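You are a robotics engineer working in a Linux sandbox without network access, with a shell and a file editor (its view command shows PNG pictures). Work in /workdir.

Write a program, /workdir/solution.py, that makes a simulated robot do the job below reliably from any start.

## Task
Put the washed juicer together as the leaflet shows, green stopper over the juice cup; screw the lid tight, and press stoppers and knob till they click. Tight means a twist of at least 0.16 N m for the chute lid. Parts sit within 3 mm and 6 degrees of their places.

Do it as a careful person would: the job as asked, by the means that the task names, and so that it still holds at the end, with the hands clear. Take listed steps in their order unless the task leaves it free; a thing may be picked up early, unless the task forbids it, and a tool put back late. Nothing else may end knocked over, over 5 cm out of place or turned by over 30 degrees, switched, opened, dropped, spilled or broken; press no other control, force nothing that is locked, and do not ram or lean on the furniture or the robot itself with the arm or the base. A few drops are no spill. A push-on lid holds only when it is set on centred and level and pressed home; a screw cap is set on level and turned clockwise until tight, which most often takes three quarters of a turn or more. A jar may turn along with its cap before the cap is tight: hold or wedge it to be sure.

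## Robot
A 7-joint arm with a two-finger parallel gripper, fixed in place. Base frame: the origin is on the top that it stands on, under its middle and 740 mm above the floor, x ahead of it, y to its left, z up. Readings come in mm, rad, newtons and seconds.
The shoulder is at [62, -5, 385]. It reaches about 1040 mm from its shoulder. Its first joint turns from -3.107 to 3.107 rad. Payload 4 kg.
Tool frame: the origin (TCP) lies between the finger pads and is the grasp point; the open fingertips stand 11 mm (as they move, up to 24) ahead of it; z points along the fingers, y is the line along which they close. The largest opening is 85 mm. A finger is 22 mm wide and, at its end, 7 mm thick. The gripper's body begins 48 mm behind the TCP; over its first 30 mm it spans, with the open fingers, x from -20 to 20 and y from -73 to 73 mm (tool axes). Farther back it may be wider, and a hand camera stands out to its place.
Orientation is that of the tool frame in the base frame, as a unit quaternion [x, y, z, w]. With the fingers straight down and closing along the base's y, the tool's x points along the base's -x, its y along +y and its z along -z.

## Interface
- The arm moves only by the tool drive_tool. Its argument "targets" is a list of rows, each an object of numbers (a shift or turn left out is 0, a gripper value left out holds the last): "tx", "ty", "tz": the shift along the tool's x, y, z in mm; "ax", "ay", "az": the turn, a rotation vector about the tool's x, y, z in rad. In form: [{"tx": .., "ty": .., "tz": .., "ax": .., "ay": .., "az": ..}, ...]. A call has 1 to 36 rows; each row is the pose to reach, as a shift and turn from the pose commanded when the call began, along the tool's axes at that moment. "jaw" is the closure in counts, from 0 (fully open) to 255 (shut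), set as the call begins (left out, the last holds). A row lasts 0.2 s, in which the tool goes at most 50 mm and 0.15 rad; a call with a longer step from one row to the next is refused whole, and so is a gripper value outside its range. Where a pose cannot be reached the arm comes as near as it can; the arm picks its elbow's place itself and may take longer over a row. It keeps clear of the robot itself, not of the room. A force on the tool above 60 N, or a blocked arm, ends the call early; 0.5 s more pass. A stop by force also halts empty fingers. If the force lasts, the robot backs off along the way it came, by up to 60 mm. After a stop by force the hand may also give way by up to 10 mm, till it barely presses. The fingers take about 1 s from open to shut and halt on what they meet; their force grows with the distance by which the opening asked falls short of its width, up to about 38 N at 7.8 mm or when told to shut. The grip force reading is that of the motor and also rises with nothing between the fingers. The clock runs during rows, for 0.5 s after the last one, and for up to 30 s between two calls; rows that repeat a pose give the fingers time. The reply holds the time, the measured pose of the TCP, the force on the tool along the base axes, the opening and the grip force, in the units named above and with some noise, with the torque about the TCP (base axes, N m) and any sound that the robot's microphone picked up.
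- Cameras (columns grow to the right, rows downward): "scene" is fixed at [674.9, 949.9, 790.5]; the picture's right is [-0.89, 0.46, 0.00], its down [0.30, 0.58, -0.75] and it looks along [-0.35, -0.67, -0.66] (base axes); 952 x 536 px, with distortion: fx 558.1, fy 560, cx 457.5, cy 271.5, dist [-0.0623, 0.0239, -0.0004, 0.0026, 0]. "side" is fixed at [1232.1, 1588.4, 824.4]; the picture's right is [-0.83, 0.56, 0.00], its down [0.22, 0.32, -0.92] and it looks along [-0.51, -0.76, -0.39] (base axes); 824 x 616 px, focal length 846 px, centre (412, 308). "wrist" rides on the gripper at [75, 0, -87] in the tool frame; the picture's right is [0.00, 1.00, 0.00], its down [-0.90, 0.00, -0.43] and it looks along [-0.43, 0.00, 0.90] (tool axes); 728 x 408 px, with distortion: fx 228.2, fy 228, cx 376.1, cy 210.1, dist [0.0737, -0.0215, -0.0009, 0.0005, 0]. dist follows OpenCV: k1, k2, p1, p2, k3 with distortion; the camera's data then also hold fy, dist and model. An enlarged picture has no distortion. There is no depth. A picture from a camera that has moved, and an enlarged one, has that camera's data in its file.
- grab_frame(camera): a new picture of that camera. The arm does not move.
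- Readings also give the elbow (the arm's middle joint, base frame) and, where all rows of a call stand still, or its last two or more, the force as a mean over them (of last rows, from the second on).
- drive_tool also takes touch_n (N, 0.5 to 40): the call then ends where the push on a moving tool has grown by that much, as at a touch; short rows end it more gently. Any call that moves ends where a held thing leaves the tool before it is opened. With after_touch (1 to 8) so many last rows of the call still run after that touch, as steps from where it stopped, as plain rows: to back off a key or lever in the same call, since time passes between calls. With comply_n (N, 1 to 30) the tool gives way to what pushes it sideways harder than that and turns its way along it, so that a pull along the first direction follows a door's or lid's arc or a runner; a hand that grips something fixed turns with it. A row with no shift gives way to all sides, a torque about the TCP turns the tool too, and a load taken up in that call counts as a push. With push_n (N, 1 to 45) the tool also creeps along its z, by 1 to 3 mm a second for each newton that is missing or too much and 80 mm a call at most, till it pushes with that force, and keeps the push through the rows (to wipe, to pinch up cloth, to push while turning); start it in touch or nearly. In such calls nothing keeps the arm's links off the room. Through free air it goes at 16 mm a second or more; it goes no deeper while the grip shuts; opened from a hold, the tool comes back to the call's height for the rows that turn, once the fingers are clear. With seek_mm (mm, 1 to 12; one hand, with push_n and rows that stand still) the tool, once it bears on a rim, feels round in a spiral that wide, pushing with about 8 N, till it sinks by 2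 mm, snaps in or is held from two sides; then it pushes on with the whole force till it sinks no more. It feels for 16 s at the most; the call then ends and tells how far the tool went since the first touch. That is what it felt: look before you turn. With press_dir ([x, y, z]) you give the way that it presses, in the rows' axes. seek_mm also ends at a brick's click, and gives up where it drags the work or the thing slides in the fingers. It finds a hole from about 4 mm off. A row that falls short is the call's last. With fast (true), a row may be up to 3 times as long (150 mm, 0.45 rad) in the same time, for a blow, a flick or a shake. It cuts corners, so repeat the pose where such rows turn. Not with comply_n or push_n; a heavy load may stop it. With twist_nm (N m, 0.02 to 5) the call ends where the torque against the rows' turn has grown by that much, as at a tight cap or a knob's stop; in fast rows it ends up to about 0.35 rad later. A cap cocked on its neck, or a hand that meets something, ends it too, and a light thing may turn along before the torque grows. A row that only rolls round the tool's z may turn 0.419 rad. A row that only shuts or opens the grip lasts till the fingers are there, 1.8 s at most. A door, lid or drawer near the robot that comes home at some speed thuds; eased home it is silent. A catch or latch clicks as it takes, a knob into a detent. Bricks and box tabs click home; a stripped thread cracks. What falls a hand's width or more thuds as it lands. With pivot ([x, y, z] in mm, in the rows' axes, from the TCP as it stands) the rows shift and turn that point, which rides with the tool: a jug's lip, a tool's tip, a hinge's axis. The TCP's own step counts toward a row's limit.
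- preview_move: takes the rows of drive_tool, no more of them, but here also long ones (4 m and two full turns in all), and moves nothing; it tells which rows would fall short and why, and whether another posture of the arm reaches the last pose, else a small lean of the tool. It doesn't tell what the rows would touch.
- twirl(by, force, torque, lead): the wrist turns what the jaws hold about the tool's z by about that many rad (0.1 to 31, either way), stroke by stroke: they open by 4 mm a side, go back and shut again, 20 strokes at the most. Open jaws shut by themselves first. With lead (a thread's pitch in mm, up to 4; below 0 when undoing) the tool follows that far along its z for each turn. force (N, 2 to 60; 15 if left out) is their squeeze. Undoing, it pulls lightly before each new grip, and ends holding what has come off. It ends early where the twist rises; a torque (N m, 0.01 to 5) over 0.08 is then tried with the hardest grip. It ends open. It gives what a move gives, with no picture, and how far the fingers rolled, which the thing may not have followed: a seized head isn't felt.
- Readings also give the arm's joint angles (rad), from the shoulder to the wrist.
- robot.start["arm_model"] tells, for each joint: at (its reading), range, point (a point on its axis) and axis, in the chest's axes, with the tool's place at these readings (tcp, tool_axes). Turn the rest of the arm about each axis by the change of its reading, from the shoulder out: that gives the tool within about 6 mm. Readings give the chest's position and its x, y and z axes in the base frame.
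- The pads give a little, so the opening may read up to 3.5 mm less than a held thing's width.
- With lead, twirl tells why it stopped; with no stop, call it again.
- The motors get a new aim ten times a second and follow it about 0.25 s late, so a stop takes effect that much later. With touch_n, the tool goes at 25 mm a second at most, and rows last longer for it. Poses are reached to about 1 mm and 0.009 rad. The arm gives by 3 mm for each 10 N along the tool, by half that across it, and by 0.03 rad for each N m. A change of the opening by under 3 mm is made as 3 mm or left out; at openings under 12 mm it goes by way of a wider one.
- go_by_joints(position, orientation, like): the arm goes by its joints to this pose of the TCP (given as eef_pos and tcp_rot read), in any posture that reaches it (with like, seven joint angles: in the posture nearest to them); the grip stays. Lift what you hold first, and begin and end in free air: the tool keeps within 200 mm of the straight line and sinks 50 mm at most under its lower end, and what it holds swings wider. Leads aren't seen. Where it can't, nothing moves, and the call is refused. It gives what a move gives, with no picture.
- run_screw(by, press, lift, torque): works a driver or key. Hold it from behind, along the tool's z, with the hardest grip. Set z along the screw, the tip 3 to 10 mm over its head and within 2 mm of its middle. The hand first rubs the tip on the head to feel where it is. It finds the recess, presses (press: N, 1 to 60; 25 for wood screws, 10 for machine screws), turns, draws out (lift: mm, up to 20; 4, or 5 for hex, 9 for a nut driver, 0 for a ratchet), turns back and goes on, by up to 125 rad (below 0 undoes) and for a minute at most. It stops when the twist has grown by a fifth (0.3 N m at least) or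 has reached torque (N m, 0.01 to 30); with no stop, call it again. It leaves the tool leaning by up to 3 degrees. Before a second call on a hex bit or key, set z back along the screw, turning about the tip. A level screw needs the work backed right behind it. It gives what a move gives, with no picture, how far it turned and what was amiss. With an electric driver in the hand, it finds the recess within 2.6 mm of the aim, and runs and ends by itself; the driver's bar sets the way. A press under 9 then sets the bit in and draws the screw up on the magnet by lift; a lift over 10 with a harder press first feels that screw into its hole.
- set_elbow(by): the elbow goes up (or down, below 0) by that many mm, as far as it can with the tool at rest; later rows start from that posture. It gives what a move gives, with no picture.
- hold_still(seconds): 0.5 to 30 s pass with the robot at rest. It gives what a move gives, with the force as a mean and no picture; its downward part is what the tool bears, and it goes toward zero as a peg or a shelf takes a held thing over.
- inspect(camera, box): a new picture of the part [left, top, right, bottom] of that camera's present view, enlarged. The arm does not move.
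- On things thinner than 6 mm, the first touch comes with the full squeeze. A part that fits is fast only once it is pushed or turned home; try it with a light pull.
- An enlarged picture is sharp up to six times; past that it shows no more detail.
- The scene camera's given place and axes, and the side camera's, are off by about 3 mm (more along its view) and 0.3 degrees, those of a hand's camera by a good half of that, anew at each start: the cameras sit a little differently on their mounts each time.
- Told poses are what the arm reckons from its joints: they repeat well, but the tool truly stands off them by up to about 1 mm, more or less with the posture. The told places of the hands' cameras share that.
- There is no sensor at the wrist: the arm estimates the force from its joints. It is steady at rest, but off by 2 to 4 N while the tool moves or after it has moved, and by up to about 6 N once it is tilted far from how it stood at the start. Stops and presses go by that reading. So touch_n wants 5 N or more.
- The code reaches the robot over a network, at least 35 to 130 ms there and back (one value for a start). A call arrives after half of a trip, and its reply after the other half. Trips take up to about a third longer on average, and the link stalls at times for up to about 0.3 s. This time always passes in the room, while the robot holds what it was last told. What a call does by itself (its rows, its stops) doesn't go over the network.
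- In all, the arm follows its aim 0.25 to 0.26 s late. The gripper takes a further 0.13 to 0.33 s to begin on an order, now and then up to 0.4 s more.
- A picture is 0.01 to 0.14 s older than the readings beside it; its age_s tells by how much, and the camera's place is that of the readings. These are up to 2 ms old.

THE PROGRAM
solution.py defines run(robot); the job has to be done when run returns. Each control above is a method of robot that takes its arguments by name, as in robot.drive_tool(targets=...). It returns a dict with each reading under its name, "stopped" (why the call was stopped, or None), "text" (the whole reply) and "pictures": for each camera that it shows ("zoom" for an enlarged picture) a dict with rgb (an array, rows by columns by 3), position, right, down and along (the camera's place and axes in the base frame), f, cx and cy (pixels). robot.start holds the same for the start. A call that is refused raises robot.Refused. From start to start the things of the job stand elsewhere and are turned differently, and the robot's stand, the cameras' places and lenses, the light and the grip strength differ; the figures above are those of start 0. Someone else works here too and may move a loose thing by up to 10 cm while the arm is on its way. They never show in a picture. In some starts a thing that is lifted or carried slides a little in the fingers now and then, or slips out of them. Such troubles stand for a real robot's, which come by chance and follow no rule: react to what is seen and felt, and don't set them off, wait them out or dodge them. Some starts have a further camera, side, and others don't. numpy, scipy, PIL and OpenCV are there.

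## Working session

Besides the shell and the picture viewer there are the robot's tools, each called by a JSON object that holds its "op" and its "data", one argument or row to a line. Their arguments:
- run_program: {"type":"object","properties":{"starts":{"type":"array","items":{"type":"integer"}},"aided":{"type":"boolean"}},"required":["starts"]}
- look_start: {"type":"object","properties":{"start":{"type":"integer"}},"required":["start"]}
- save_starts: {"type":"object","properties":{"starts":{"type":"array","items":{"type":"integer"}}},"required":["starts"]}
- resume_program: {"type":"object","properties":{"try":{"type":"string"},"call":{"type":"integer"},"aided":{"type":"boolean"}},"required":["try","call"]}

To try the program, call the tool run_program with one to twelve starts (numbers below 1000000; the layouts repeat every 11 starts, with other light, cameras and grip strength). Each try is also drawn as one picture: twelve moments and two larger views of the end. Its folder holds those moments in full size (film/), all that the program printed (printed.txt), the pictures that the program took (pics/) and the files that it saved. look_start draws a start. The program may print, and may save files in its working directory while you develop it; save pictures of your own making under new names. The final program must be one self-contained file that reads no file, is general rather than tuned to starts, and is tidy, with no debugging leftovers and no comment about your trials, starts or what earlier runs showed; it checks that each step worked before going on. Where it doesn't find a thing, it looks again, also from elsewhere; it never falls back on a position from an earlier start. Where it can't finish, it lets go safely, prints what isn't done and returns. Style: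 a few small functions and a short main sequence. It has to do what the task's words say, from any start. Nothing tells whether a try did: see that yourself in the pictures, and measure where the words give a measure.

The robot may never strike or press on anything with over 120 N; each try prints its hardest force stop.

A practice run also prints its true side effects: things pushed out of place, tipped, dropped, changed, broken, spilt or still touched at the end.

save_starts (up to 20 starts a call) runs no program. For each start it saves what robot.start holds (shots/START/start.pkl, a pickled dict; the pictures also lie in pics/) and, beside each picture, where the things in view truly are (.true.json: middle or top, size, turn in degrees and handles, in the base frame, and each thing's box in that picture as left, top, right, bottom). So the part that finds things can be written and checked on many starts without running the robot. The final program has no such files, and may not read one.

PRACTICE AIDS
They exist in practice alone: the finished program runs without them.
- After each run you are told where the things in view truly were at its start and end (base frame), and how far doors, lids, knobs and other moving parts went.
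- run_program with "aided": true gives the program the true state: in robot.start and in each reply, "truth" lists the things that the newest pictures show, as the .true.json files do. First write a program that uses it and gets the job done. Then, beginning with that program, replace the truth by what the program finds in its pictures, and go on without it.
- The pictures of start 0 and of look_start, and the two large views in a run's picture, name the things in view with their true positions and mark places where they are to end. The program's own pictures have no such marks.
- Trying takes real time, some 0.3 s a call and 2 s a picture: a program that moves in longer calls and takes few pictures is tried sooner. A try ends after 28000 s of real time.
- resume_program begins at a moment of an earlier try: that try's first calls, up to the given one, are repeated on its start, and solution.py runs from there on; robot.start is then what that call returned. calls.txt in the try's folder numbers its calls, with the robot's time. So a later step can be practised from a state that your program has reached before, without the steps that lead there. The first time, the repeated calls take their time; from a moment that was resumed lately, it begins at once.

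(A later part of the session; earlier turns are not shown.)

```bash
cd /workdir && cat src/40_arm.py src/50_world.py
```

```text
# ---------------------------------------------------------------- the arm and the hand

SHOULDER, UPPER_ARM, FOREARM, HAND = np.array([60.0, 0.0, 385.0]), 420.9, 314.5, 309.6
JOINT_LOW, JOINT_HIGH = np.array([[-3.0, -0.5, -3.0, 0.3, -3.0, -2.0, -3.0], [3.0, 2.1, 3.0, 2.5, 3.0, 2.0, 3.0]])
JOINT_AXES, JOINT_OFFSETS = np.array([Z, Y, -Z, Y, -Z, Y, -Z]), shift([SHOULDER, 0 * Z, 0 * Z, Z * UPPER_ARM, Z * FOREARM, 0 * Z, 0 * Z])
FLANGE = pose(Z * np.pi, Z * HAND)
POINTING_DOWN = about(Y, np.pi)
CAMERA = pose(at=(75, 0, -87.4)) @ about(Y, -0.445) @ about(Z, np.pi / 2)
FULLY_OPEN = 85.0
POLE = np.array([-15.0, 155.0])


def tip_reach(opening):
    """How far the fingertips stand ahead of the TCP: they swing forward as they close."""
    return 57.15 * np.sqrt(1 - (opening / 114.3 - 0.103) ** 2) - 32.8


def mirrored(spheres):
    spheres = np.vstack([spheres, np.array(spheres) * [1, -1, 1, 1]])
    return spheres[:, :3], spheres[:, 3]


def joined(*spheres):
    return [np.concatenate(column) for column in zip(*spheres)]


def gripper_spheres(opening):
    """Centres and radii of spheres that fill the fingers, their links and the palm."""
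    side, tip = opening / 2, tip_reach(opening)
    finger = [(x, side + 3.5, tip - back, 3.5) for x in (-7.5, 0, 7.5) for back in (3.5, 10, 17, 25, 34)]
    finger += [(x, side + out, tip - 1, 1) for x in (-10, 0, 10) for out in (1, 6)]
    finger += [(x, side + 9, tip - back, 4.5) for x in (-3.5, 3.5) for back in (10.5, 20, 31)]
    finger += [(x, side + out, tip - back, 10) for x in (-6, 6) for out, back in ((10, 46), (21, 51))]
    finger += [(0, side * share + out, (tip - 51) * share - back, 17) for share, out, back in ((0.6, 35, 36), (0.2, 48, 70))]
    finger += [(x, 13.2 + (side - 5.7) * share, (tip + 33) * share - 77.5, 7) for x in (-13, 13) for share in (0.4, 0.6, 0.8, 1)]
    return mirrored(finger + [(0, 0, -67, 20), (0, 18, -80, 23)])


def hand_spheres(opening):
    """Spheres that fill the whole hand. Those behind the fingers include room to spare."""
    body = [(-42, 0, -100, 27), (55, 0, -115, 18), (0, 0, -275, 58), (0, 0, -HAND, 62)]
    body = np.array(body + [(0, 0, -back, 46) for back in (120, 155, 195, 235)])
    return joined(gripper_spheres(opening), mirrored([(85, 8, -100, 26), (58, 22, -152, 30)]), (body[:, :3], body[:, 3]))


def joint_frames(joints):
    links = (offset @ about(axis, angle) for offset, axis, angle in zip(JOINT_OFFSETS, JOINT_AXES, np.moveaxis(joints, -1, 0)))
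    return np.array(list(accumulate(links, np.matmul)))


def tool_pose(joints):
    return joint_frames(joints)[-1] @ FLANGE


def joint_rates(joints, mount):
    """For each joint, how it turns and shifts a frame that is mounted on the tool, in that frame's axes."""
    frames = joint_frames(joints)
    frames = inverse(frames[-1] @ FLANGE @ mount) @ frames
    axes = np.einsum("nij,nj->ni", frames[:, :3, :3], JOINT_AXES)
    return np.c_[axes, np.cross(place_of(frames), axes)]


def followed(joints, path):
    """The joint angles along a path of tool poses. The arm takes each step with the least motion of its joints."""
    result = []
    for goal in np.repeat(path, 2, 0):
        rates, step = joint_rates(joints, np.eye(4)) / np.repeat([1, 1000], 3), inverse(tool_pose(joints)) @ goal
        joints = joints + rates @ np.linalg.solve(rates.T @ rates + 1e-4 * np.eye(6), np.r_[turn_of(step), place_of(step) / 1000])
        result.append(joints)
    return np.array(result[1::2])


def wrist_of(tools):
    """Where the wrist is, seen from the shoulder."""
    return place_of(tools) - axis_of(tools) * HAND - SHOULDER


def ball_joint(turn, sign):
    """The angles about z, y and z that make up a turn; the middle one has the given sign."""
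    return (np.arctan2(sign * turn[..., 1, 2], sign * turn[..., 0, 2]), sign * np.arccos(np.clip(turn[..., 2, 2], -1, 1)),
            np.arctan2(sign * turn[..., 2, 1], -sign * turn[..., 2, 0]))


def postures(tools):
    """Six sets of joint angles for each tool pose: the elbow up or a little to either side, the wrist bent either way."""
    wrist = wrist_of(tools)
    span = length(wrist)
    elbow = np.arccos(np.clip((span ** 2 - UPPER_ARM ** 2 - FOREARM ** 2) / (2 * UPPER_ARM * FOREARM), -1, 1))
    lean = np.arccos(wrist[:, 2] / span) - np.arctan2(FOREARM * np.sin(elbow), UPPER_ARM + FOREARM * np.cos(elbow))
    elbow_up, bend = about(Z, np.arctan2(wrist[:, 1], wrist[:, 0])) @ about(Y, lean), about(Y, elbow)
    options = []
    for swivel in (0, 0.4, -0.4):
        upper = pose(unit(wrist) * swivel) @ elbow_up
        first, second, third = ball_joint(upper, np.where(upper[:, 2, 0] > 0, -1, 1))
        rest = np.swapaxes(upper @ bend, 1, 2) @ tools @ about(Z, np.pi)
        for sign in (1, -1):
            fifth, sixth, seventh = ball_joint(rest, sign)
            options.append(np.c_[first, second, -third, elbow, -fifth, sixth, -seventh])
    return np.array(options)


def straight(start, end, steps):
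    """Poses along the straight way from one pose to another, the last one included."""
    shares = np.arange(1, steps + 1)[:, None] / steps
    return shift(shares * (place_of(end) - place_of(start))) @ start @ pose(shares * turn_of(inverse(start) @ end))


def paced(path, step, turn):
    """A path cut into rows of at most this length and turn, which start and end gently."""
    efforts = np.maximum(length(np.diff(place_of(path), axis=0)) / step, length(turn_of(inverse(path[:-1]) @ path[1:])) / turn)
    marks = np.r_[0, np.cumsum(efforts + 1e-9)]
    strides = np.ones(int(np.ceil(marks[-1] + (1.0 if marks[-1] > 2 else 0))))
    strides[[0, -1]] = 0.5
    positions = np.interp(np.cumsum(strides) / strides.sum() * marks[-1], marks, np.arange(len(path)))
    index = np.minimum(positions.astype(int), len(path) - 2)
    shares = (positions - index)[:, None]
    return (shift(shares * (place_of(path[index + 1]) - place_of(path[index]))) @ path[index]
            @ pose(shares * turn_of(inverse(path[index]) @ path[index + 1])))


class Arm:
    """The robot's calls in terms of poses in the base frame, with the latest readings."""

    def __init__(self, robot):
        self.robot = robot
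        self.camera_error, self.joint_errors, self.gains = np.eye(4), np.zeros(7), np.ones(3)
        self.load = None  # the thing in the fingers, in the tool's frame
        self.load_name, self.origin = None, None  # its name, and the frame that it was taken from
        self.clicks = 0
        self.read(robot.start)

    def read(self, reply):
        self.joints, self.elbow, self.opening = np.array(reply["joint angles"]), np.array(reply["elbow"]), reply["grip_width"]
        self.tool = self.corrected(pose(Rotation.from_quat(reply["tcp_rot"]).as_rotvec(), reply["eef_pos"]), self.joints)
        self.force, self.torque, self.grip_force = np.array(reply["force"]), np.array(reply["torque"]), reply["gripper_force"]
        self.stopped = reply["stopped"]
        self.clicks += bool(re.search("heard.*(snap|click)", reply["text"]))

    def corrected(self, told, joints):
        """Where a frame on the hand is, given where the arm reckons it to be at these joint angles."""
        return tool_pose(joints + self.joint_errors) @ inverse(tool_pose(joints)) @ told

    def call(self, control, **arguments):
        self.read(getattr(self.robot, control)(**arguments))
        if self.load and "left the tool" in (self.stopped or ""):
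            self.load = None
            raise Trouble("it slipped out of the fingers")

    @property
    def carried(self):
        """The thing in the fingers, in the base frame."""
        return self.load and Thing(self.load.shape, self.tool @ self.load.frame)

    def load_spheres(self):
        points = self.load.corners[::2] if self.load else np.zeros((0, 3))
        return points, np.full(len(points), 2.0)

    def rows(self, poses):
        steps = inverse(self.tool) @ poses
        return [dict(zip(("tx", "ty", "tz", "ax", "ay", "az"), row.tolist())) for row in np.c_[place_of(steps), turn_of(steps)]]

    def drive(self, poses, **options):
        """Sends the poses as rows, less than half a turn in each call, until they end or a call is stopped."""
        count = 1 + np.argmax(np.r_[length(turn_of(inverse(self.tool) @ poses[:36]))[1:] > 2.85, True])
        self.call("drive_tool", targets=self.rows(poses[:count]), **options)
        if count < len(poses) and not self.stopped:
            self.drive(poses[count:], **options)

    def follow(self, path, **options):
        """Goes along a path through free air, briskly if the hand is empty, and comes to rest."""
        poses = paced(path, *((38, 0.12) if self.load else (70, 0.24)))
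        self.drive(np.concatenate([poses, poses[-1:]]), fast=not self.load, **options)
        if self.stopped:
            raise Trouble(self.stopped)

    def glide(self, goal, step=25, **options):
        self.drive(paced(np.array([self.tool, goal]), step, 0.1), **options)

    def home_in(self, goal):
        """Goes to a pose nearby as exactly as the arm can, unless it meets something."""
        for allowed in (0.5, 0.8, 1.1):
            if self.miss(goal) > allowed:
                self.drive(np.concatenate([paced(np.array([self.tool, goal]), 25, 0.1), goal[None]]), touch_n=10)
                if self.stopped:
                    break

    def miss(self, goal):
        """How far the tool is from a pose, counting a turn by what it moves at 60 mm."""
        return length(place_of(goal) - place_of(self.tool)) + 60 * length(turn_of(inverse(self.tool) @ goal))

    def set_jaw(self, opening):
        self.drive(self.tool[None], jaw=jaw_counts(opening))

    def raise_elbow(self):
        """Brings the elbow back over the line from the shoulder to the wrist if it has swung out."""
        if abs(np.cross(unit(wrist_of(self.tool) * [1, 1, 0]), self.elbow - SHOULDER)[2]) > 110:
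            self.call("set_elbow", by=200)

    def go_by_joints(self, line):
        """Goes along a straight line of joint angles, in hops short enough to keep to it. A hop that is refused is made in rows."""
        hops = int(np.max(abs(line[-1] - line[0]))) + 1
        for start, end in pairwise(np.linspace(line[0], line[-1], hops + 1)):
            tools = tool_pose(np.linspace(start, end, 7))
            try:
                self.call("go_by_joints", position=place_of(tools[-1]).tolist(), like=end.tolist(),
                          orientation=Rotation.from_matrix(tools[-1, :3, :3]).as_quat().tolist())
            except self.robot.Refused:
                self.follow(np.concatenate([self.tool[None], tools[1:]]))
            if self.stopped:
                raise Trouble(self.stopped)

    def stand_clear(self):
        with suppress(Trouble, self.robot.Refused):
            self.follow(np.array([self.tool, raised(self.tool, hand_spheres(self.opening), 400)]))

    def picture(self, points, zoom=6):
        """An enlarged picture from the hand's camera that holds these points."""
        lens = self.robot.start["pictures"]["wrist"]
        seen = carry(inverse(self.tool @ CAMERA), points)
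        pixels = seen[:, :2] / np.maximum(seen[:, 2:], 20) * lens["f"] + [lens["cx"], lens["cy"]]
        frame = np.array(lens["rgb"].shape[1::-1])
        half = frame / 2 * np.clip(np.max(np.ptp(np.clip(pixels, 0, frame), axis=0) / frame), 1 / zoom, 0.9)
        middle = np.clip((np.clip(pixels.min(0), 0, frame) + np.clip(pixels.max(0), 0, frame)) / 2, half, frame - half)
        reply = self.robot.inspect(camera="wrist", box=np.r_[middle - half, middle + half].round().astype(int).tolist())
        return View(reply["pictures"]["zoom"], self)


def jaw_counts(opening):
    return int(np.clip(round(255 * (1 - opening / FULLY_OPEN)), 0, 255))


# ---------------------------------------------------------------- the table and free ways over it

MAT_TOP, TRAY_TOP, TRAY_HALF = 12.0, 20.0, np.array([145, 75])
END_STRIP, FAR_STRIP = 170, 32  # how far the table's top reaches past the mat's ends and past its far side


@dataclass(eq=False)
class Thing:
    shape: Shape
    frame: np.ndarray

    @property
    def middle(self):
        return carry(self.frame, self.shape.middle)

    @property
    def corners(self):
        return carry(self.frame, self.shape.corners)

    def distance(self, points):
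        return self.shape.distance(carry(inverse(self.frame), points))


class Table:
    """What is known of the mat and of the things on and around it. The mat's y points towards the robot."""

    def __init__(self, mat, half):
        self.mat, self.half, self.things, self.fitted = mat, half, {}, []
        self.heading, self.mishaps = np.eye(4), []  # the tool pose last made for, and those at which something went wrong
        self.blanks = []  # things that a close look did not bear out

    def others(self, name):
        return [thing for other, thing in self.things.items() if other != name]

    def loose(self):
        return {name: thing for name, thing in self.things.items() if name in PARTS and name not in self.fitted}

    def credit(self, thing):
        """How far a match can be trusted: less for each time that the same was looked for there in vain."""
        return 0.85 ** sum(blank.shape is thing.shape and length(blank.middle - thing.middle) < 15 for blank in self.blanks)

    def slabs(self):
        """The frames, half sides and heights of what things rest on: the mat, and the tray of the motor base."""
        base = self.things.get("base")
        return [(self.mat, self.half, MAT_TOP)] + ([(shift(-Z * base.frame[2, 3]) @ base.frame, TRAY_HALF, TRAY_TOP)] if base else [])

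    def ground(self, places):
        """The height of the ground under places."""
        return np.max([top * np.all(abs(carry(inverse(frame), places)[..., :2]) < half, -1) for frame, half, top in self.slabs()], 0)

    def levels(self, spot, radius):
        """The heights that the ground has near a spot."""
        return np.unique(self.ground(spot + radius * about(Z, full_turn(12))[:, :3, 0]))

    def grounded(self, thing):
        """A thing that seems a little above or in the ground, set on it."""
        height = np.min(thing.corners[:, 2] - self.ground(thing.corners * 0.9 + thing.middle * 0.1))
        return Thing(thing.shape, shift(-Z * height) @ thing.frame) if abs(height) < 3.5 else thing

    def has_room(self, places):
        """Whether things can be at these places: over the table's top, and outside the robot's stand and the leaflet."""
        x, y, _ = np.moveaxis(carry(inverse(self.mat), places), -1, 0)
        return (abs(x) < self.half[0] + END_STRIP) & (y > -self.half[1] - FAR_STRIP) & (self.room_distance(places) > 0)

    def vacant_ground(self, things):
        """A fine grid of places on and around the mat, and which of them these things leave free."""
        x, y = np.meshgrid(*(np.arange(-half - END_STRIP, half + END_STRIP, 3.0) for half in self.half))
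        places = carry(self.mat, np.dstack([x, y, 0 * x]))
        places[..., 2] = self.ground(places)
        vacant = self.has_room(places)
        for thing in things:
            vacant &= length(places[..., :2] - thing.middle[:2]) > thing.shape.radius
        return places, vacant

    def ground_distance(self, points):
        slabs = [box_distance(carry(inverse(frame), points), [*-half, -50], [*half, top]) for frame, half, top in self.slabs()]
        return np.min([points[..., 2], *slabs], 0)

    def room_distance(self, points):
        """The distance to the robot's own stand, to the wall, and to the strip behind the mat where the leaflet leans."""
        x, y, z = np.moveaxis(carry(inverse(self.mat), points), -1, 0)
        leaflet = np.maximum(np.maximum(self.half[1] + 25 + 0.35 * z - y, z - 275), 35 - x)
        column = np.maximum(length(points[..., :2] - SHOULDER[:2]) - 55, z - 440)
        pole = length(points[..., :2] - POLE) - 40
        return np.min([leaflet, column, pole, box_distance(points, (-110, -132, 0), (124, 245, 105)), x + self.half[0] + END_STRIP], 0)

    def gap(self, points, radii, skip=None):
        """For each group of spheres, how far it stays from everything but the skipped thing."""
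        gaps = self.ground_distance(points) - radii
        above = gaps.min(-1) > 0
        points, left = points[above], gaps[above] + radii
        left, squares = np.minimum(left, self.room_distance(points)), length(points) ** 2
        for thing in self.others(skip):
            near = squares - 2 * points @ thing.middle < (thing.shape.size + radii + 25) ** 2 - thing.middle @ thing.middle
            left[near] = np.minimum(left[near], thing.distance(points[near])) if near.any() else 0
        gaps[above] = left - radii
        return gaps.min(-1)

    def clearance(self, frames, spheres, skip=None):
        """The gap for spheres that ride on each of these frames."""
        return self.gap(carry(frames, spheres[0]), spheres[1], skip)

    def strain(self, joints):
        """What speaks against postures: joints near their ends, a twisted wrist, an elbow swung out, links near things."""
        room = np.minimum(joints - JOINT_LOW, JOINT_HIGH - joints)
        cost, possible = np.full(joints.shape[:-1], np.inf), room.min(-1) > 0
        joints, room = joints[possible], room[possible]
        elbow, wrist = place_of(joint_frames(joints)[3:5])
        links = [elbow + (end - elbow) * share for end, shares in ((SHOULDER, (0, 0.2, 0.4)), (wrist, (0.25, 0.5, 0.75))) for share in shares]
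        cramped = np.sum(np.maximum(0, 1 - room / [0.4, 0.3, 0.4, 0.2, 0.4, 0.3, 0.8]) ** 2, 1)
        swung = abs(np.cross(unit((wrist - SHOULDER) * [1, 1, 0]), elbow - SHOULDER)[:, 2])
        cost[possible] = np.where(self.gap(np.stack(links, 1), 65) > 0, 2 * cramped + swung / 200 + 0.2 * abs(joints[:, 4]), np.inf)
        return cost

    def effort(self, tools, near=None):
        """The postures for tool poses, and what speaks against each, counting the way from the joint angles near."""
        options = postures(tools)
        cost = self.strain(options) + 0.8 * (options[..., 5] < 0) + (0 if near is None else 0.3 * length(options - near))
        for mishap in self.mishaps:
            cost += 1.5 * (length(place_of(tools) - place_of(mishap)) < 130) * (np.sum(tools[:, :3, :3] * mishap[:3, :3], (1, 2)) > 2.8)
        return options, cost


def within_reach(tools):
    """Tool poses drawn in towards the shoulder, or pushed out from it, as far as the arm's reach demands."""
    wrist = wrist_of(tools)
    level = wrist * [1, 1, 0]
    reach = np.clip(length(level), *(np.sqrt(np.maximum(span ** 2 - wrist[..., 2] ** 2, 120 ** 2)) for span in (265, 718)))
    return shift(unit(level) * reach[..., None] - level) @ tools


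def raised(tool, spheres, height):
    """A tool pose lifted till its spheres are above a height."""
    return within_reach(shift(Z * max(0, height - np.min(carry(tool, spheres[0])[:, 2] - spheres[1]))) @ tool)


def route(arm, table, goal, posture, spheres):
    """The lowest way to a pose and posture that keeps well clear of everything: straight up, across by the joints, straight down.

    Returns how much room it has to spare, its tool poses, and the joint angles of its stretch across."""
    best = -np.inf, None, None
    for height in range(140, 420, 40):
        up, down = (straight(tool, raised(tool, spheres, height), 6) for tool in (arm.tool, goal))
        across = np.linspace(followed(arm.joints, up)[-1], followed(posture, down)[-1], 49)
        path = np.concatenate([arm.tool[None], up, tool_pose(across[1:-1]), down[::-1], goal[None]])
        gaps = table.clearance(path, spheres)
        wanted = [min(gaps[end], 20) - 2 + 0.03 * length(place_of(path) - place_of(path[end])) ** 1.3 for end in (0, -1)]
        spare = np.min(gaps - np.minimum(np.min(wanted, 0), 20) * np.r_[np.full(7, 0.3), np.ones(48), np.full(6, 0.3)])
        spare -= 10 * np.isinf(table.strain(across[12::3]).max())
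        best = (spare, path, across) if spare > best[0] + 1 else best
        if spare >= 0:
            break
    return best


def best_route(arm, table, goal, spheres, onward):
    """The route to the easiest posture from which the arm can go on along a path."""
    options, costs = (each[:, 0] for each in table.effort(goal[None], arm.joints))
    options, costs, best = options[np.isfinite(costs)], costs[np.isfinite(costs)], (-np.inf, None, None)
    costs += [np.minimum(table.strain(followed(option, onward)), 60).mean() for option in options]
    for option in options[np.argsort(costs)][np.sort(costs) < costs.min(initial=np.inf) + 8]:
        if best[0] < -3:
            best = max(best, route(arm, table, goal, option, spheres), key=lambda found: found[0])
    log('route', round(best[0], 1)) if best[0] < -3 else 0  #dev
    if best[0] < -25:
        raise Trouble("the arm has no free way there")
    return best[1:]


def travel(arm, table, goal, opening=None, onward=()):
    """Takes the hand, with what it holds, to a pose over the things in its way. From there it can go on to the onward poses."""
    table.heading, spheres = goal, joined(hand_spheres(max(arm.opening, opening or 0)), arm.load_spheres())
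    onward, jaw = paced(np.array([goal, goal, *onward]), 35, 0.12), {} if opening is None else {"jaw": jaw_counts(opening)}
    arm.raise_elbow()
    path, across = best_route(arm, table, goal, spheres, onward)
    if table.strain(followed(arm.joints, paced(np.concatenate([path, onward]), 35, 0.12)))[2:].max(initial=0) < 3.2:
        arm.follow(path, **jaw)
    else:
        arm.follow(path[:7], **jaw)
        arm.go_by_joints(across)
        arm.follow(np.concatenate([arm.tool[None], path[-7:]]))
    if arm.miss(goal) > 5:
        arm.follow(np.array([arm.tool, goal]))
    if arm.miss(goal) > 8:
        raise Trouble("the arm does not get there")


def viewpoint(arm, table, target, distance, side, across=None, name=None):
    """A tool pose from which the camera looks at a target from about that side, with the fingers out of the way.

    The picture's long side lies along the direction called across, and nothing stands before the thing named."""
    azimuth, tilt, roll = combinations(full_turn(12), [0, 0.2, 0.4, 0.6, 0.8], full_turn(16))
    sights = shift(target) @ about(Z, azimuth) @ about(Y, tilt) @ about(Z, roll - azimuth + np.arctan2(*table.mat[1::-1, 0]))
    tools = sights @ shift(Z * distance) @ POINTING_DOWN @ about(X, -0.21) @ inverse(CAMERA)
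    cost = table.effort(tools, arm.joints)[1].min(0) + 3 * angle_between(axis_of(sights), unit(side))
    if across is not None:
        cost += 8 * (1 - abs(tools[:, :3, 1] @ across))
    if name:
        points, eyes = table.things[name].corners[::5], target + distance * axis_of(sights[::16])
        cost += 4 * np.repeat([hidden_by(table.others(name), points, eye).mean() for eye in eyes], 16)
    spheres = hand_spheres(FULLY_OPEN)
    cost += np.maximum(0, 25 - table.clearance(tools, spheres))
    cost += np.maximum(0, 130 - np.min(carry(tools, spheres[0])[..., 2] - spheres[1], 1))
    if not np.isfinite(cost.min()):
        raise Trouble("no place to look from")
    return tools[np.argmin(cost)]
```

```bash
cd /workdir && cat src/10_geometry.py src/20_shapes.py src/30_vision.py
```

```text
"""Puts the slow juicer together in the order of its leaflet. Lengths are in mm, angles in rad."""
import re
from contextlib import suppress
from dataclasses import dataclass
from functools import cache, cached_property, reduce
from itertools import accumulate, pairwise

import cv2
import numpy as np
from scipy import ndimage
from scipy.optimize import least_squares
from scipy.spatial.transform import Rotation

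# ---------------------------------------------------------------- poses (4 x 4 matrices, single or stacked)

X, Y, Z = np.eye(3)


class Trouble(Exception):
    """A step did not work out."""


def pose(turn=(0, 0, 0), at=(0, 0, 0)):
    """The pose with this rotation vector and place."""
    turn, at = np.broadcast_arrays(np.asarray(turn, float), np.asarray(at, float))
    result = np.zeros(turn.shape[:-1] + (4, 4))
    result[..., :3, :3] = Rotation.from_rotvec(turn.reshape(-1, 3).copy()).as_matrix().reshape(turn.shape + (3,))
    result[..., :3, 3], result[..., 3, 3] = at, 1
    return result


def about(axis, angle):
    x, y, z = axis
    cross, angle = np.array([[0, -z, y, 0], [z, 0, -x, 0], [-y, x, 0, 0], [0, 0, 0, 0]]), np.asarray(angle)[..., None, None]
    return np.eye(4) + np.sin(angle) * cross + (1 - np.cos(angle)) * (cross @ cross)


def shift(offset):
    result = np.tile(np.eye(4), np.shape(offset)[:-1] + (1, 1))
    result[..., :3, 3] = offset
    return result


def place_of(frame):
    return frame[..., :3, 3]


def axis_of(frame):
    return frame[..., :3, 2]


def turn_of(frame):
    return Rotation.from_matrix(frame[..., :3, :3]).as_rotvec()


def carry(frame, points):
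    """Points given in a frame, in the axes that the frame is given in."""
    return points @ np.swapaxes(frame[..., :3, :3], -1, -2) + (frame[..., None, :3, 3] if frame.ndim > 2 else frame[:3, 3])


def length(vectors):
    return np.sqrt(np.einsum("...i,...i", vectors, vectors))


def unit(vectors):
    return vectors / np.maximum(length(vectors), 1e-9)[..., None]


def angle_between(a, b):
    return np.arccos(np.clip(np.sum(a * b, -1), -1, 1))


def combinations(*values):
    return [grid.ravel() for grid in np.meshgrid(*values, indexing="ij")]


def full_turn(count):
    return np.arange(count) * 2 * np.pi / count


def box_distance(points, low, high):
    outside = np.maximum(np.subtract(low, points), np.subtract(points, high))
    return length(np.maximum(outside, 0)) + np.minimum(reduce(np.maximum, np.moveaxis(outside, -1, 0)), 0)


inverse = np.linalg.inv


# ---------------------------------------------------------------- shapes

class Lathe:
    """A solid of revolution. Its outline runs out along the bottom and up the outside, as (radius, height) corners.

    A word among the corners names the colour of the faces from there on."""

    def __init__(self, *outline, at=(0, 0)):
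        corners, self.colours, colour = [], [], None
        for entry in outline:
            if isinstance(entry, str):
                colour = entry
            else:
                self.colours += [colour] if corners else []
                corners.append(entry)
        self.colours.append(colour)
        self.start = np.array(corners, float)
        self.step = np.roll(self.start, -1, 0) - self.start
        self.normal = unit(self.step[:, ::-1] * [1, -1])
        self.at = np.array([*at, 0.0])
        self.radius, self.top = self.start.max(0)
        self.corners = self.points(np.repeat(self.start, 24, 0), np.tile(full_turn(24), len(self.start)))

    @cached_property
    def depth_map(self):
        """Signed distance to the surface over radius and height, in half millimetres, with 80 mm around it."""
        filled = np.zeros((int(2 * self.top) + 321, int(2 * self.radius) + 161), np.uint8)
        cv2.fillPoly(filled, [np.round((self.start + [0, 80]) * 2).astype(np.int32)], 1)
        return (ndimage.distance_transform_edt(1 - filled) - ndimage.distance_transform_edt(filled)) / 2

    def distance(self, points):
        x, y, z = np.moveaxis(points - self.at, -1, 0)
        rows, columns = self.depth_map.shape
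        return self.depth_map[np.clip(2 * z + 160.5, 0, rows - 1).astype(int), np.minimum(2 * np.hypot(x, y) + 0.5, columns - 1).astype(int)]

    def points(self, outline, angles):
        """The points at these places of the outline and these angles round the axis."""
        return np.c_[outline[:, 0] * np.cos(angles), outline[:, 0] * np.sin(angles), outline[:, 1]] + self.at

    def hides(self, points, eye):
        """Which points the solid hides from an eye."""
        origin, ray = points - self.at, unit(eye - points)
        rise = np.where(abs(self.step[:, 1]) < 0.01, 0.01, self.step[:, 1])
        slope = self.step[:, 0] / rise
        reach, growth = self.start[:, 0] + slope * (origin[:, 2:] - self.start[:, 1]), slope * ray[:, 2:]
        a = np.sum(ray[:, :2] ** 2, 1)[:, None] - growth ** 2 + 1e-12
        b = np.sum(ray[:, :2] * origin[:, :2], 1)[:, None] - reach * growth
        square = b ** 2 - a * (np.sum(origin[:, :2] ** 2, 1)[:, None] - reach ** 2)
        root = np.sqrt(np.maximum(square, 0))
        runs = np.stack([root - b, -root - b]) / a
        share = (origin[:, 2:] + runs * ray[:, 2:] - self.start[:, 1]) / rise
        return np.any((square > 0) & (runs > 0.5) & (share >= 0) & (share <= 1), (0, 2))

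    def rims(self, eye, spacing):
        """Points, tangents and weights along the circles at the corners. Mere creases count less than outlines."""
        counts = np.where(self.start[:, 0] > 0, np.ceil(2 * np.pi * self.start[:, 0] / spacing), 0).astype(int)
        corner = np.repeat(np.arange(len(counts)), counts)
        angles = np.concatenate([full_turn(count) for count in counts if count])
        points = self.points(self.start[corner], angles)
        faces_eye = [np.sum((self.points(self.normal[face], angles) - self.at) * (eye - points), 1) > 0 for face in (corner - 1, corner)]
        painted = np.array(self.colours) != np.roll(self.colours, 1)
        bend = 1 - np.sum(self.normal * np.roll(self.normal, 1, 0), 1)
        weights = np.where((faces_eye[0] != faces_eye[1]) | painted[corner], 1.0, 0.4 * np.minimum(bend[corner], 1))
        front = faces_eye[0] | faces_eye[1]
        return points[front], np.c_[-np.sin(angles), np.cos(angles), 0 * angles][front], weights[front]

    def limbs(self, eye, spacing):
        """Points, tangents and weights along the lines where the outer faces turn away from an eye."""
        x, y, z = eye - self.at
        cosine = (self.start[:, 0] + self.step[:, 0] / np.maximum(self.step[:, 1], 1e-6) * (z - self.start[:, 1])) / (np.hypot(x, y) + 1e-6)
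        counts = np.where((self.step[:, 1] > 2) & (abs(cosine) < 1), np.ceil(length(self.step) / spacing), 0).astype(int)
        face = np.tile(np.repeat(np.arange(len(counts)), counts), 2)
        shares = np.tile(np.concatenate([(np.arange(count) + 0.5) / max(count, 1) for count in counts]), 2)
        angles = np.arctan2(y, x) + np.arccos(cosine[face]) * np.repeat([1, -1], counts.sum())
        points = self.points(self.start[face] + shares[:, None] * self.step[face] + 0.03 * self.normal[face], angles)
        return points, unit(self.points(self.step[face], angles) - self.at), np.ones(len(face))

    def skin(self, spacing):
        """Points spread evenly over the surface, their normals and their colours."""
        areas = 2 * np.pi * (self.start[:, 0] + self.step[:, 0] / 2) * length(self.step)
        edges = np.r_[0, np.cumsum(areas)]
        marks = np.arange(spacing ** 2 / 2, edges[-1], spacing ** 2)
        face = np.searchsorted(edges, marks) - 1
        angles = np.arange(len(face)) * np.pi * (3 - np.sqrt(5))
        outline = self.start[face] + ((marks - edges[face]) / areas[face])[:, None] * self.step[face]
        return self.points(outline + 0.03 * self.normal[face], angles), self.points(self.normal[face], angles) - self.at, np.array(self.colours)[face]


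class Box:
    def __init__(self, low, high):
        self.low, self.high, self.corners = low, high, np.transpose(combinations(*zip(low, high)))

    def distance(self, points):
        return box_distance(points, self.low, self.high)


class Shape:
    """Lathes that stand side by side on one frame; bulk holds further solids that only count as obstacles."""

    def __init__(self, *lathes, bulk=()):
        self.lathes, self.solids = lathes, (*lathes, *bulk)
        self.round = not any(lathe.at.any() for lathe in lathes[1:])
        self.radius, self.height = lathes[0].radius, max(lathe.top for lathe in lathes)
        self.corners = np.vstack([solid.corners for solid in self.solids])
        self.middle = lathes[0].at + Z * self.height / 2
        self.size = length(self.corners - self.middle).max()

    @cached_property
    def colour(self):
        """The most vivid of its colours."""
        return max(self.lathes[0].colours, key=lambda colour: np.hypot(*COLOURS[colour][0][:2]))

    @cached_property
    def core(self):
        """The part of the shape that is the same all round."""
        return self if self.round else Shape(self.lathes[0])

    @cached_property
    def details(self):
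        """Its further lathes, each as a shape of its own."""
        return [Shape(lathe) for lathe in self.lathes[1:]]

    def distance(self, points):
        return np.min([solid.distance(points) for solid in self.solids], 0)

    def hides(self, points, eye):
        return np.any([lathe.hides(points, eye) for lathe in self.lathes], 0)

    def edges(self, eye):
        """The points, tangents and weights of the edges that an eye sees, all in the shape's own frame."""
        pieces = [kind(eye, np.sqrt(self.size) * 0.6) for lathe in self.lathes for kind in (lathe.rims, lathe.limbs)]
        points, tangents, weights = (np.concatenate(column) for column in zip(*pieces))
        seen = ~self.hides(points, eye)
        return points[seen], tangents[seen], weights[seen]

    @cached_property
    def skin(self):
        return [np.concatenate(column) for column in zip(*(lathe.skin(np.sqrt(self.radius * self.height) / 4) for lathe in self.lathes))]

    def patches(self, eye):
        """The points of the surface that an eye sees well, and their colours."""
        points, normals, colours = self.skin
        facing = np.sum(normals * unit(eye - points), 1) > 0.3
        points, colours = points[facing], colours[facing]
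        seen = ~self.hides(points, eye)
        return points[seen], colours[seen]


class Pads:
    """The edges of the wide open finger pads that the hand's camera sees against the background, in the tool's frame."""
    ends = np.array([[(10.4, 43.5, 8.5), (10.4, 48, 8.5)], [(-4, 42.5, 11), (6, 42.5, 11)], [(-10.6, 42.5, 1), (-10.6, 42.5, -20)]])
    ends, middle = np.vstack([ends, ends * [1, -1, 1]]), np.zeros(3)

    def edges(self, eye):
        points = np.linspace(self.ends[:, 0], self.ends[:, 1], 8)
        return np.vstack(points), np.vstack(unit(np.gradient(points, axis=0))), np.full(points.size // 3, 20.0)


def cup_shape(colour):
    return Shape(Lathe(colour, (0, 0), (27, 0), (28, 1), (29.7, 85), (27.7, 85), (26, 3), (0, 3)))


def stopper_shape(colour):
    return Shape(Lathe(colour, (0, 0), (3.5, 0), (5, 1.5), (5, 12.5), (7, 12.5), (9, 14.5), (9, 25), (7, 27), (0, 27)))


def socket(colour, x):
    return Lathe(colour, (5.1, 22), (9.4, 22), (9.4, 33.8), (6.7, 33.8), (5.1, 32.3), at=(x, 0))


def cup_ring(x):
    return Lathe("grey", (28.8, 8), (32.4, 8), (32.4, 12.2), (30.2, 12.2), (28.8, 10.2), at=(x, 0))


PADS = Pads()
BASE = Shape(Lathe("red", (0, 8), (61, 8), (57.3, 110), "black", (57.1, 115.7), "grey", (57.1, 126.5), (54.7, 126.5), (52.7, 123.5),
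                   (52.7, 115.7), "black", (5, 115.7), "metal", (5, 146), (2.8, 152), (0, 152)),
             cup_ring(100), cup_ring(-100),
             Lathe("grey", (10.6, 8), (14, 8), (14, 35.7), (12, 35.7), (10.6, 33.8), at=(-122, 55)),
             Lathe("metal", (0, 8), (4.3, 8), (4.3, 21), (2.9, 23.8), (0, 23.8), at=(122, 55)))
STAND = Shape(Lathe("white", (5.5, 0), (10, 0), (10, 10), (7, 10), (5.5, 8.5)))
KNOB = Shape(Lathe("metal", (0, 15), (4.3, 15), (4.3, 1.5), (5.8, 0), (11.9, 0), (12.8, 1), (12.8, 14), (12.3, 14.5), (11.2, 18.7), (0, 18.9)))
BRUSH = Shape(Lathe("white", (0, 0), (8.5, 0), (10, 1.5), (10, 50), (5, 68), "green", (8, 68), (8, 96), (0, 96)))
SIEVE = Shape(Lathe("metal", (0, 0), (21, 0), (21, 2.5), (25.7, 20), "green", (29.8, 20), (29.8, 30), (23.8, 30), (22.9, 29), (22.9, 20),
                    "metal", (18.5, 2), (0, 2)))
DRUM = Shape(Lathe("smoke", (12.2, 0), (51.8, 0), (51.8, 55), (48.9, 55), (48.9, 3), (12.2, 3)), socket("green", 81), socket("yellow", -81),
             bulk=[Box((50, -18, 2), (94, 18, 22)), Box((-94, -18, 2), (-50, 18, 22))])
SEAL = Shape(Lathe("orange", (7.3, 0), (10.2, 0), (11.7, 1.5), (11.7, 18.5), (10.2, 20), (7.3, 20), (5.7, 18.4), (5.7, 1.6)))
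WIPER = Shape(Lathe("grey", (39.8, 53), (46.4, 53), (46.4, 64.8), (45.1, 66), (41.5, 66), (39.8, 64.3)),
              Lathe("grey", (39.5, 0), (47.5, 0), (47.5, 7.8), (46.2, 9), (41.4, 9), (39.5, 7.2)),
              bulk=[Lathe((40, 9), (47.5, 9), (47.5, 52), (40, 52))])
STRAINER = Shape(Lathe("black", (12.7, 0), (37.5, 0), (37.5, 3), "metal", (38, 4), (38, 70), "black", (38.7, 70), (38.7, 79), (36.3, 79),
                       (34.6, 77), (35.8, 3), (12.7, 3)))
AUGER = Shape(Lathe("brown", (0, 20), (7, 20), (7, 0), (29, 0), (32.7, 4), (28, 21), (9.5, 52), (8.9, 53), (8.9, 70.3), (7, 72), (0, 72)),
              bulk=[Lathe((0, 21), (30, 21), (15, 53.5), (0, 53.5))])
LID = Shape(Lathe("black", (52.3, 0), (55.5, 0), (55.5, 13), "smoke", (54.3, 13), (54.3, 45), (22.3, 45), (22.3, 85), (20, 85), (20, 112),
                  (17, 112), (17, 42), (52.3, 42)))
HOPPER = Shape(Lathe("red", (20.6, 0), (23.5, 0), (23.5, 17), (47.8, 40), (43.3, 40), (20.6, 18.3)))
PUSHER = Shape(Lathe("black", (0, 0), (13.8, 0), (16, 2.2), (16, 56), (20, 56), (20, 91.5), (17.5, 94), (0, 94)))

SHAPES = {  # large and plain ones first: what has been found can no longer be mistaken for something else
    "base": BASE, "hopper": HOPPER, "lid": LID, "drum": DRUM, "strainer": STRAINER, "pulp cup": cup_shape("black"), "pusher": PUSHER,
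    "auger": AUGER, "wiper": WIPER, "sieve": SIEVE, "brush": BRUSH, "seal": SEAL, "green stopper": stopper_shape("green"),
    "yellow stopper": stopper_shape("yellow"), "juice cup": cup_shape("clear"), "stand": STAND, "other stand": STAND, "knob": KNOB}

# ---------------------------------------------------------------- pictures

MAT_COLOUR = np.array([135, 153, 165])
COLOURS = {  # the usual log(red / green), log(blue / green) and log(brightness / the mat's), and how much they vary
    "black": ((-0.03, 0.03, -1.2), (0.15, 0.15, 0.45)), "smoke": ((0, -0.03, -0.62), (0.08, 0.08, 0.25)),
    "grey": ((-0.01, 0, -0.2), (0.06, 0.06, 0.5)), "white": ((-0.02, -0.01, 0), (0.06, 0.06, 0.45)),
    "metal": ((-0.04, 0.01, -0.1), (0.09, 0.09, 0.6)), "clear": ((-0.07, 0.03, -0.1), (0.12, 0.12, 0.35)),
    "green": ((-0.4, -0.65, -0.3), (0.2, 0.33, 0.7)), "yellow": ((0.18, -0.9, -0.1), (0.14, 0.35, 0.6)),
    "orange": ((0.52, -0.5, -0.1), (0.18, 0.24, 0.6)), "red": ((1.1, -0.08, -0.4), (0.38, 0.2, 0.6)),
    "brown": ((0.28, -0.25, -0.8), (0.14, 0.17, 0.45))}


def likeness(tones, colours):
    """How much each tone looks like the colour named, from 0 to 1."""
    usual, spread = np.moveaxis(np.array([COLOURS[colour] for colour in colours], np.float32).reshape(-1, 2, 3), 1, 0)
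    return np.exp(-0.5 * np.sum(((tones - usual) / spread) ** 2, -1))


class View:
    """A picture without distortion and the pose of its camera. One from the hand's camera also knows the arm."""

    def __init__(self, picture, arm=None):
        self.rgb, self.f, self.centre = picture["rgb"], picture["f"], np.array([picture["cx"], picture["cy"]]) - 0.5
        if picture.get("dist") is not None:
            lens = np.array([[self.f, 0, picture["cx"]], [0, picture["fy"], picture["cy"]], [0, 0, 1]])
            self.rgb = cv2.undistort(self.rgb, lens, np.asarray(picture["dist"], float))
        axes = np.c_[picture["right"], picture["down"], picture["along"]]
        self.told = pose(Rotation.from_matrix(axes).as_rotvec(), picture["position"])
        self.camera, self.size = self.told, np.array(self.rgb.shape[1::-1])
        if arm:
            self.arm, self.opening, self.joints = arm, arm.opening, arm.joints
            self.correct()

    def correct(self):
        """Corrects the poses of the hand and of its camera by what is known of the arm's errors."""
        mount = self.arm.corrected(self.told, self.joints)
        self.tool, self.camera = mount @ inverse(CAMERA), mount @ self.arm.camera_error

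    def project(self, points):
        seen = (points - place_of(self.camera)) @ self.camera[:3, :3]
        return self.centre + self.f * seen[..., :2] / np.maximum(seen[..., 2:], 1)

    def project_shifted(self, points, offsets, free):
        """The columns and rows of the points for each offset, and whether they lie in the free part of the picture."""
        camera = self.camera
        seen, moves = np.float32((points - place_of(camera)) @ camera[:3, :3]), np.float32(offsets @ camera[:3, :3])
        x, y, z = (moves[:, None, axis] + seen[:, axis] for axis in range(3))
        zoom = np.float32(self.f) / np.maximum(z, 1)
        x, y = x * zoom + np.float32(self.centre[0]), y * zoom + np.float32(self.centre[1])
        return x, y, lookup(self.unexplained(()) if free is None else free, x, y) > 0.5

    def unexplained(self, things):
        """The picture as ones, with zeros at its border and over these things."""
        free = np.zeros(self.rgb.shape[:2], np.float32)
        free[3:-3, 3:-3] = 1
        for thing in things:
            for solid in thing.shape.solids:
                outline = cv2.convexHull(self.project(carry(thing.frame, solid.corners)).round().astype(np.int32))
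                cv2.polylines(cv2.fillConvexPoly(free, outline, 0), [outline], True, 0, 5)
        return free

    def holds(self, pixels, margin=3):
        x, y = np.moveaxis(pixels, -1, 0)
        return (x > margin) & (y > margin) & (x < self.size[0] - 1 - margin) & (y < self.size[1] - 1 - margin)

    def scale(self, point):
        """Pixels per millimetre at a point."""
        return self.f / max((point - place_of(self.camera)) @ axis_of(self.camera), 30)

    def shows(self, points, others):
        """Which points neither the fingers nor the other things hide."""
        eye = place_of(self.camera)
        centres, radii = gripper_spheres(self.opening)
        centres = carry(self.tool, centres) - eye
        along = unit(points - eye) @ centres.T
        behind_hand = (np.sum(centres ** 2, 1) - along ** 2 < (radii + 1.5) ** 2) & (along < length(points - eye)[:, None] + 4)
        return ~behind_hand.any(1) & ~hidden_by(others, points, eye)

    def outline(self, thing, others):
        """The thing's visible edge points in its own frame, the edges' normals in the picture, and weights."""
        points, tangents, weights = thing.shape.edges(carry(inverse(thing.frame), place_of(self.camera)))
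        placed = carry(thing.frame, points)
        run = self.project(carry(thing.frame, points + tangents)) - self.project(placed)
        weights = weights * np.minimum(length(run) / self.scale(thing.middle), 1)
        seen = self.shows(placed, others) | (thing.shape is PADS)
        return points[seen], (unit(run)[:, ::-1] * [1, -1])[seen], weights[seen]

    @cached_property
    def smooth(self):
        """The picture with less grain, and with the colour cast taken out."""
        return cv2.GaussianBlur((self.rgb * self.arm.gains).astype(np.float32), (0, 0), 1.2)

    @cached_property
    def tones(self):
        red, green, blue = np.moveaxis(np.log(self.smooth + 8), -1, 0)
        return np.dstack([red - green, blue - green, np.maximum(np.max([red, green, blue], 0) - np.log(np.float32(MAT_COLOUR[2])), -1.4)])

    @cached_property
    def edge_distances(self):
        """The distance to the nearest edge, for eight directions of its normal, one picture below the other.

        An edge has to stand out from the grain and from the slope around it, which a soft shadow does not."""
        dx, dy = (cv2.Sobel(self.smooth, cv2.CV_32F, *order, scale=8) for order in ((1, 0), (0, 1)))
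        slope = np.hypot(dx, dy).max(2, keepdims=True)
        around = cv2.morphologyEx(cv2.blur(slope, (3, 3)), cv2.MORPH_OPEN, np.ones((7, 7)))[..., None]
        sharp, least = np.maximum(0, 1 - around / (slope + 1e-3)), 45 + 1.2 * np.percentile(slope, 30)
        edges = cv2.Canny(np.int16(dx * sharp), np.int16(dy * sharp), 0.43 * least, least, L2gradient=True) > 0
        angles = np.arctan2(2 * np.sum(dx * dy, 2), np.sum(dx ** 2 - dy ** 2, 2)) / 2
        return np.vstack([cv2.distanceTransform(np.uint8(~edges | (abs(np.sin(angles - angle)) > 0.4)), cv2.DIST_L2, 3)
                          for angle in full_turn(8) / 2])


def hidden_by(things, points, eye):
    """Which points these things hide from an eye."""
    hidden, rays = np.zeros(len(points), bool), unit(points - eye)
    for thing in things:
        near = length(np.cross(rays, thing.middle - eye)) < thing.shape.size
        if near.any():
            own = inverse(thing.frame)
            hidden[near] |= thing.shape.hides(carry(own, points[near]), carry(own, eye))
    return hidden


def lookup(image, x, y):
    """The image's values at these columns and rows."""
    x_rows, y_rows = (np.resize(np.float32(values), (x.size // 1024 + 1, 1024)) for values in (x, y))
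    values = cv2.remap(image, x_rows, y_rows, cv2.INTER_LINEAR)
    return values.reshape(-1, *image.shape[2:])[:x.size].reshape(x.shape + image.shape[2:])


def sample(image, pixels):
    return lookup(image, pixels[..., 0], pixels[..., 1])


def find_mat(view):
    """The pose and the half sides of the blue mat in a picture of the whole table, or None."""
    red, _, blue = np.moveaxis(cv2.blur(view.rgb, (3, 3)) + 5.0, -1, 0)
    blueness = np.log(blue / red)
    mask = (blueness > np.median(blueness) + 0.2) & (blue > 0.5 * np.median(view.rgb))
    x, y = np.meshgrid(np.arange(-400, 1200, 4.0), np.arange(-1000, 1000, 4.0))
    seen = sample(mask.astype(np.float32), view.project(np.stack([x, y, np.full_like(x, MAT_TOP)], -1))) > 0.5
    seen = ndimage.binary_opening(seen, np.ones((5, 5)))
    labels, count = ndimage.label(ndimage.binary_dilation(seen, iterations=10))
    if not count:
        return None
    inside = seen & (labels == 1 + np.argmax(np.bincount(labels[seen])[1:]))
    middle, sides, angle = cv2.minAreaRect(np.c_[x[inside], y[inside]].astype(np.float32))
    mat = pose(Z * np.radians(angle + (90 if sides[1] > sides[0] else 0)), (*middle, 0))
    if carry(inverse(mat), SHOULDER)[1] < 0:
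        mat = mat @ about(Z, np.pi)
    return mat, np.sort(sides)[::-1] / 2
```

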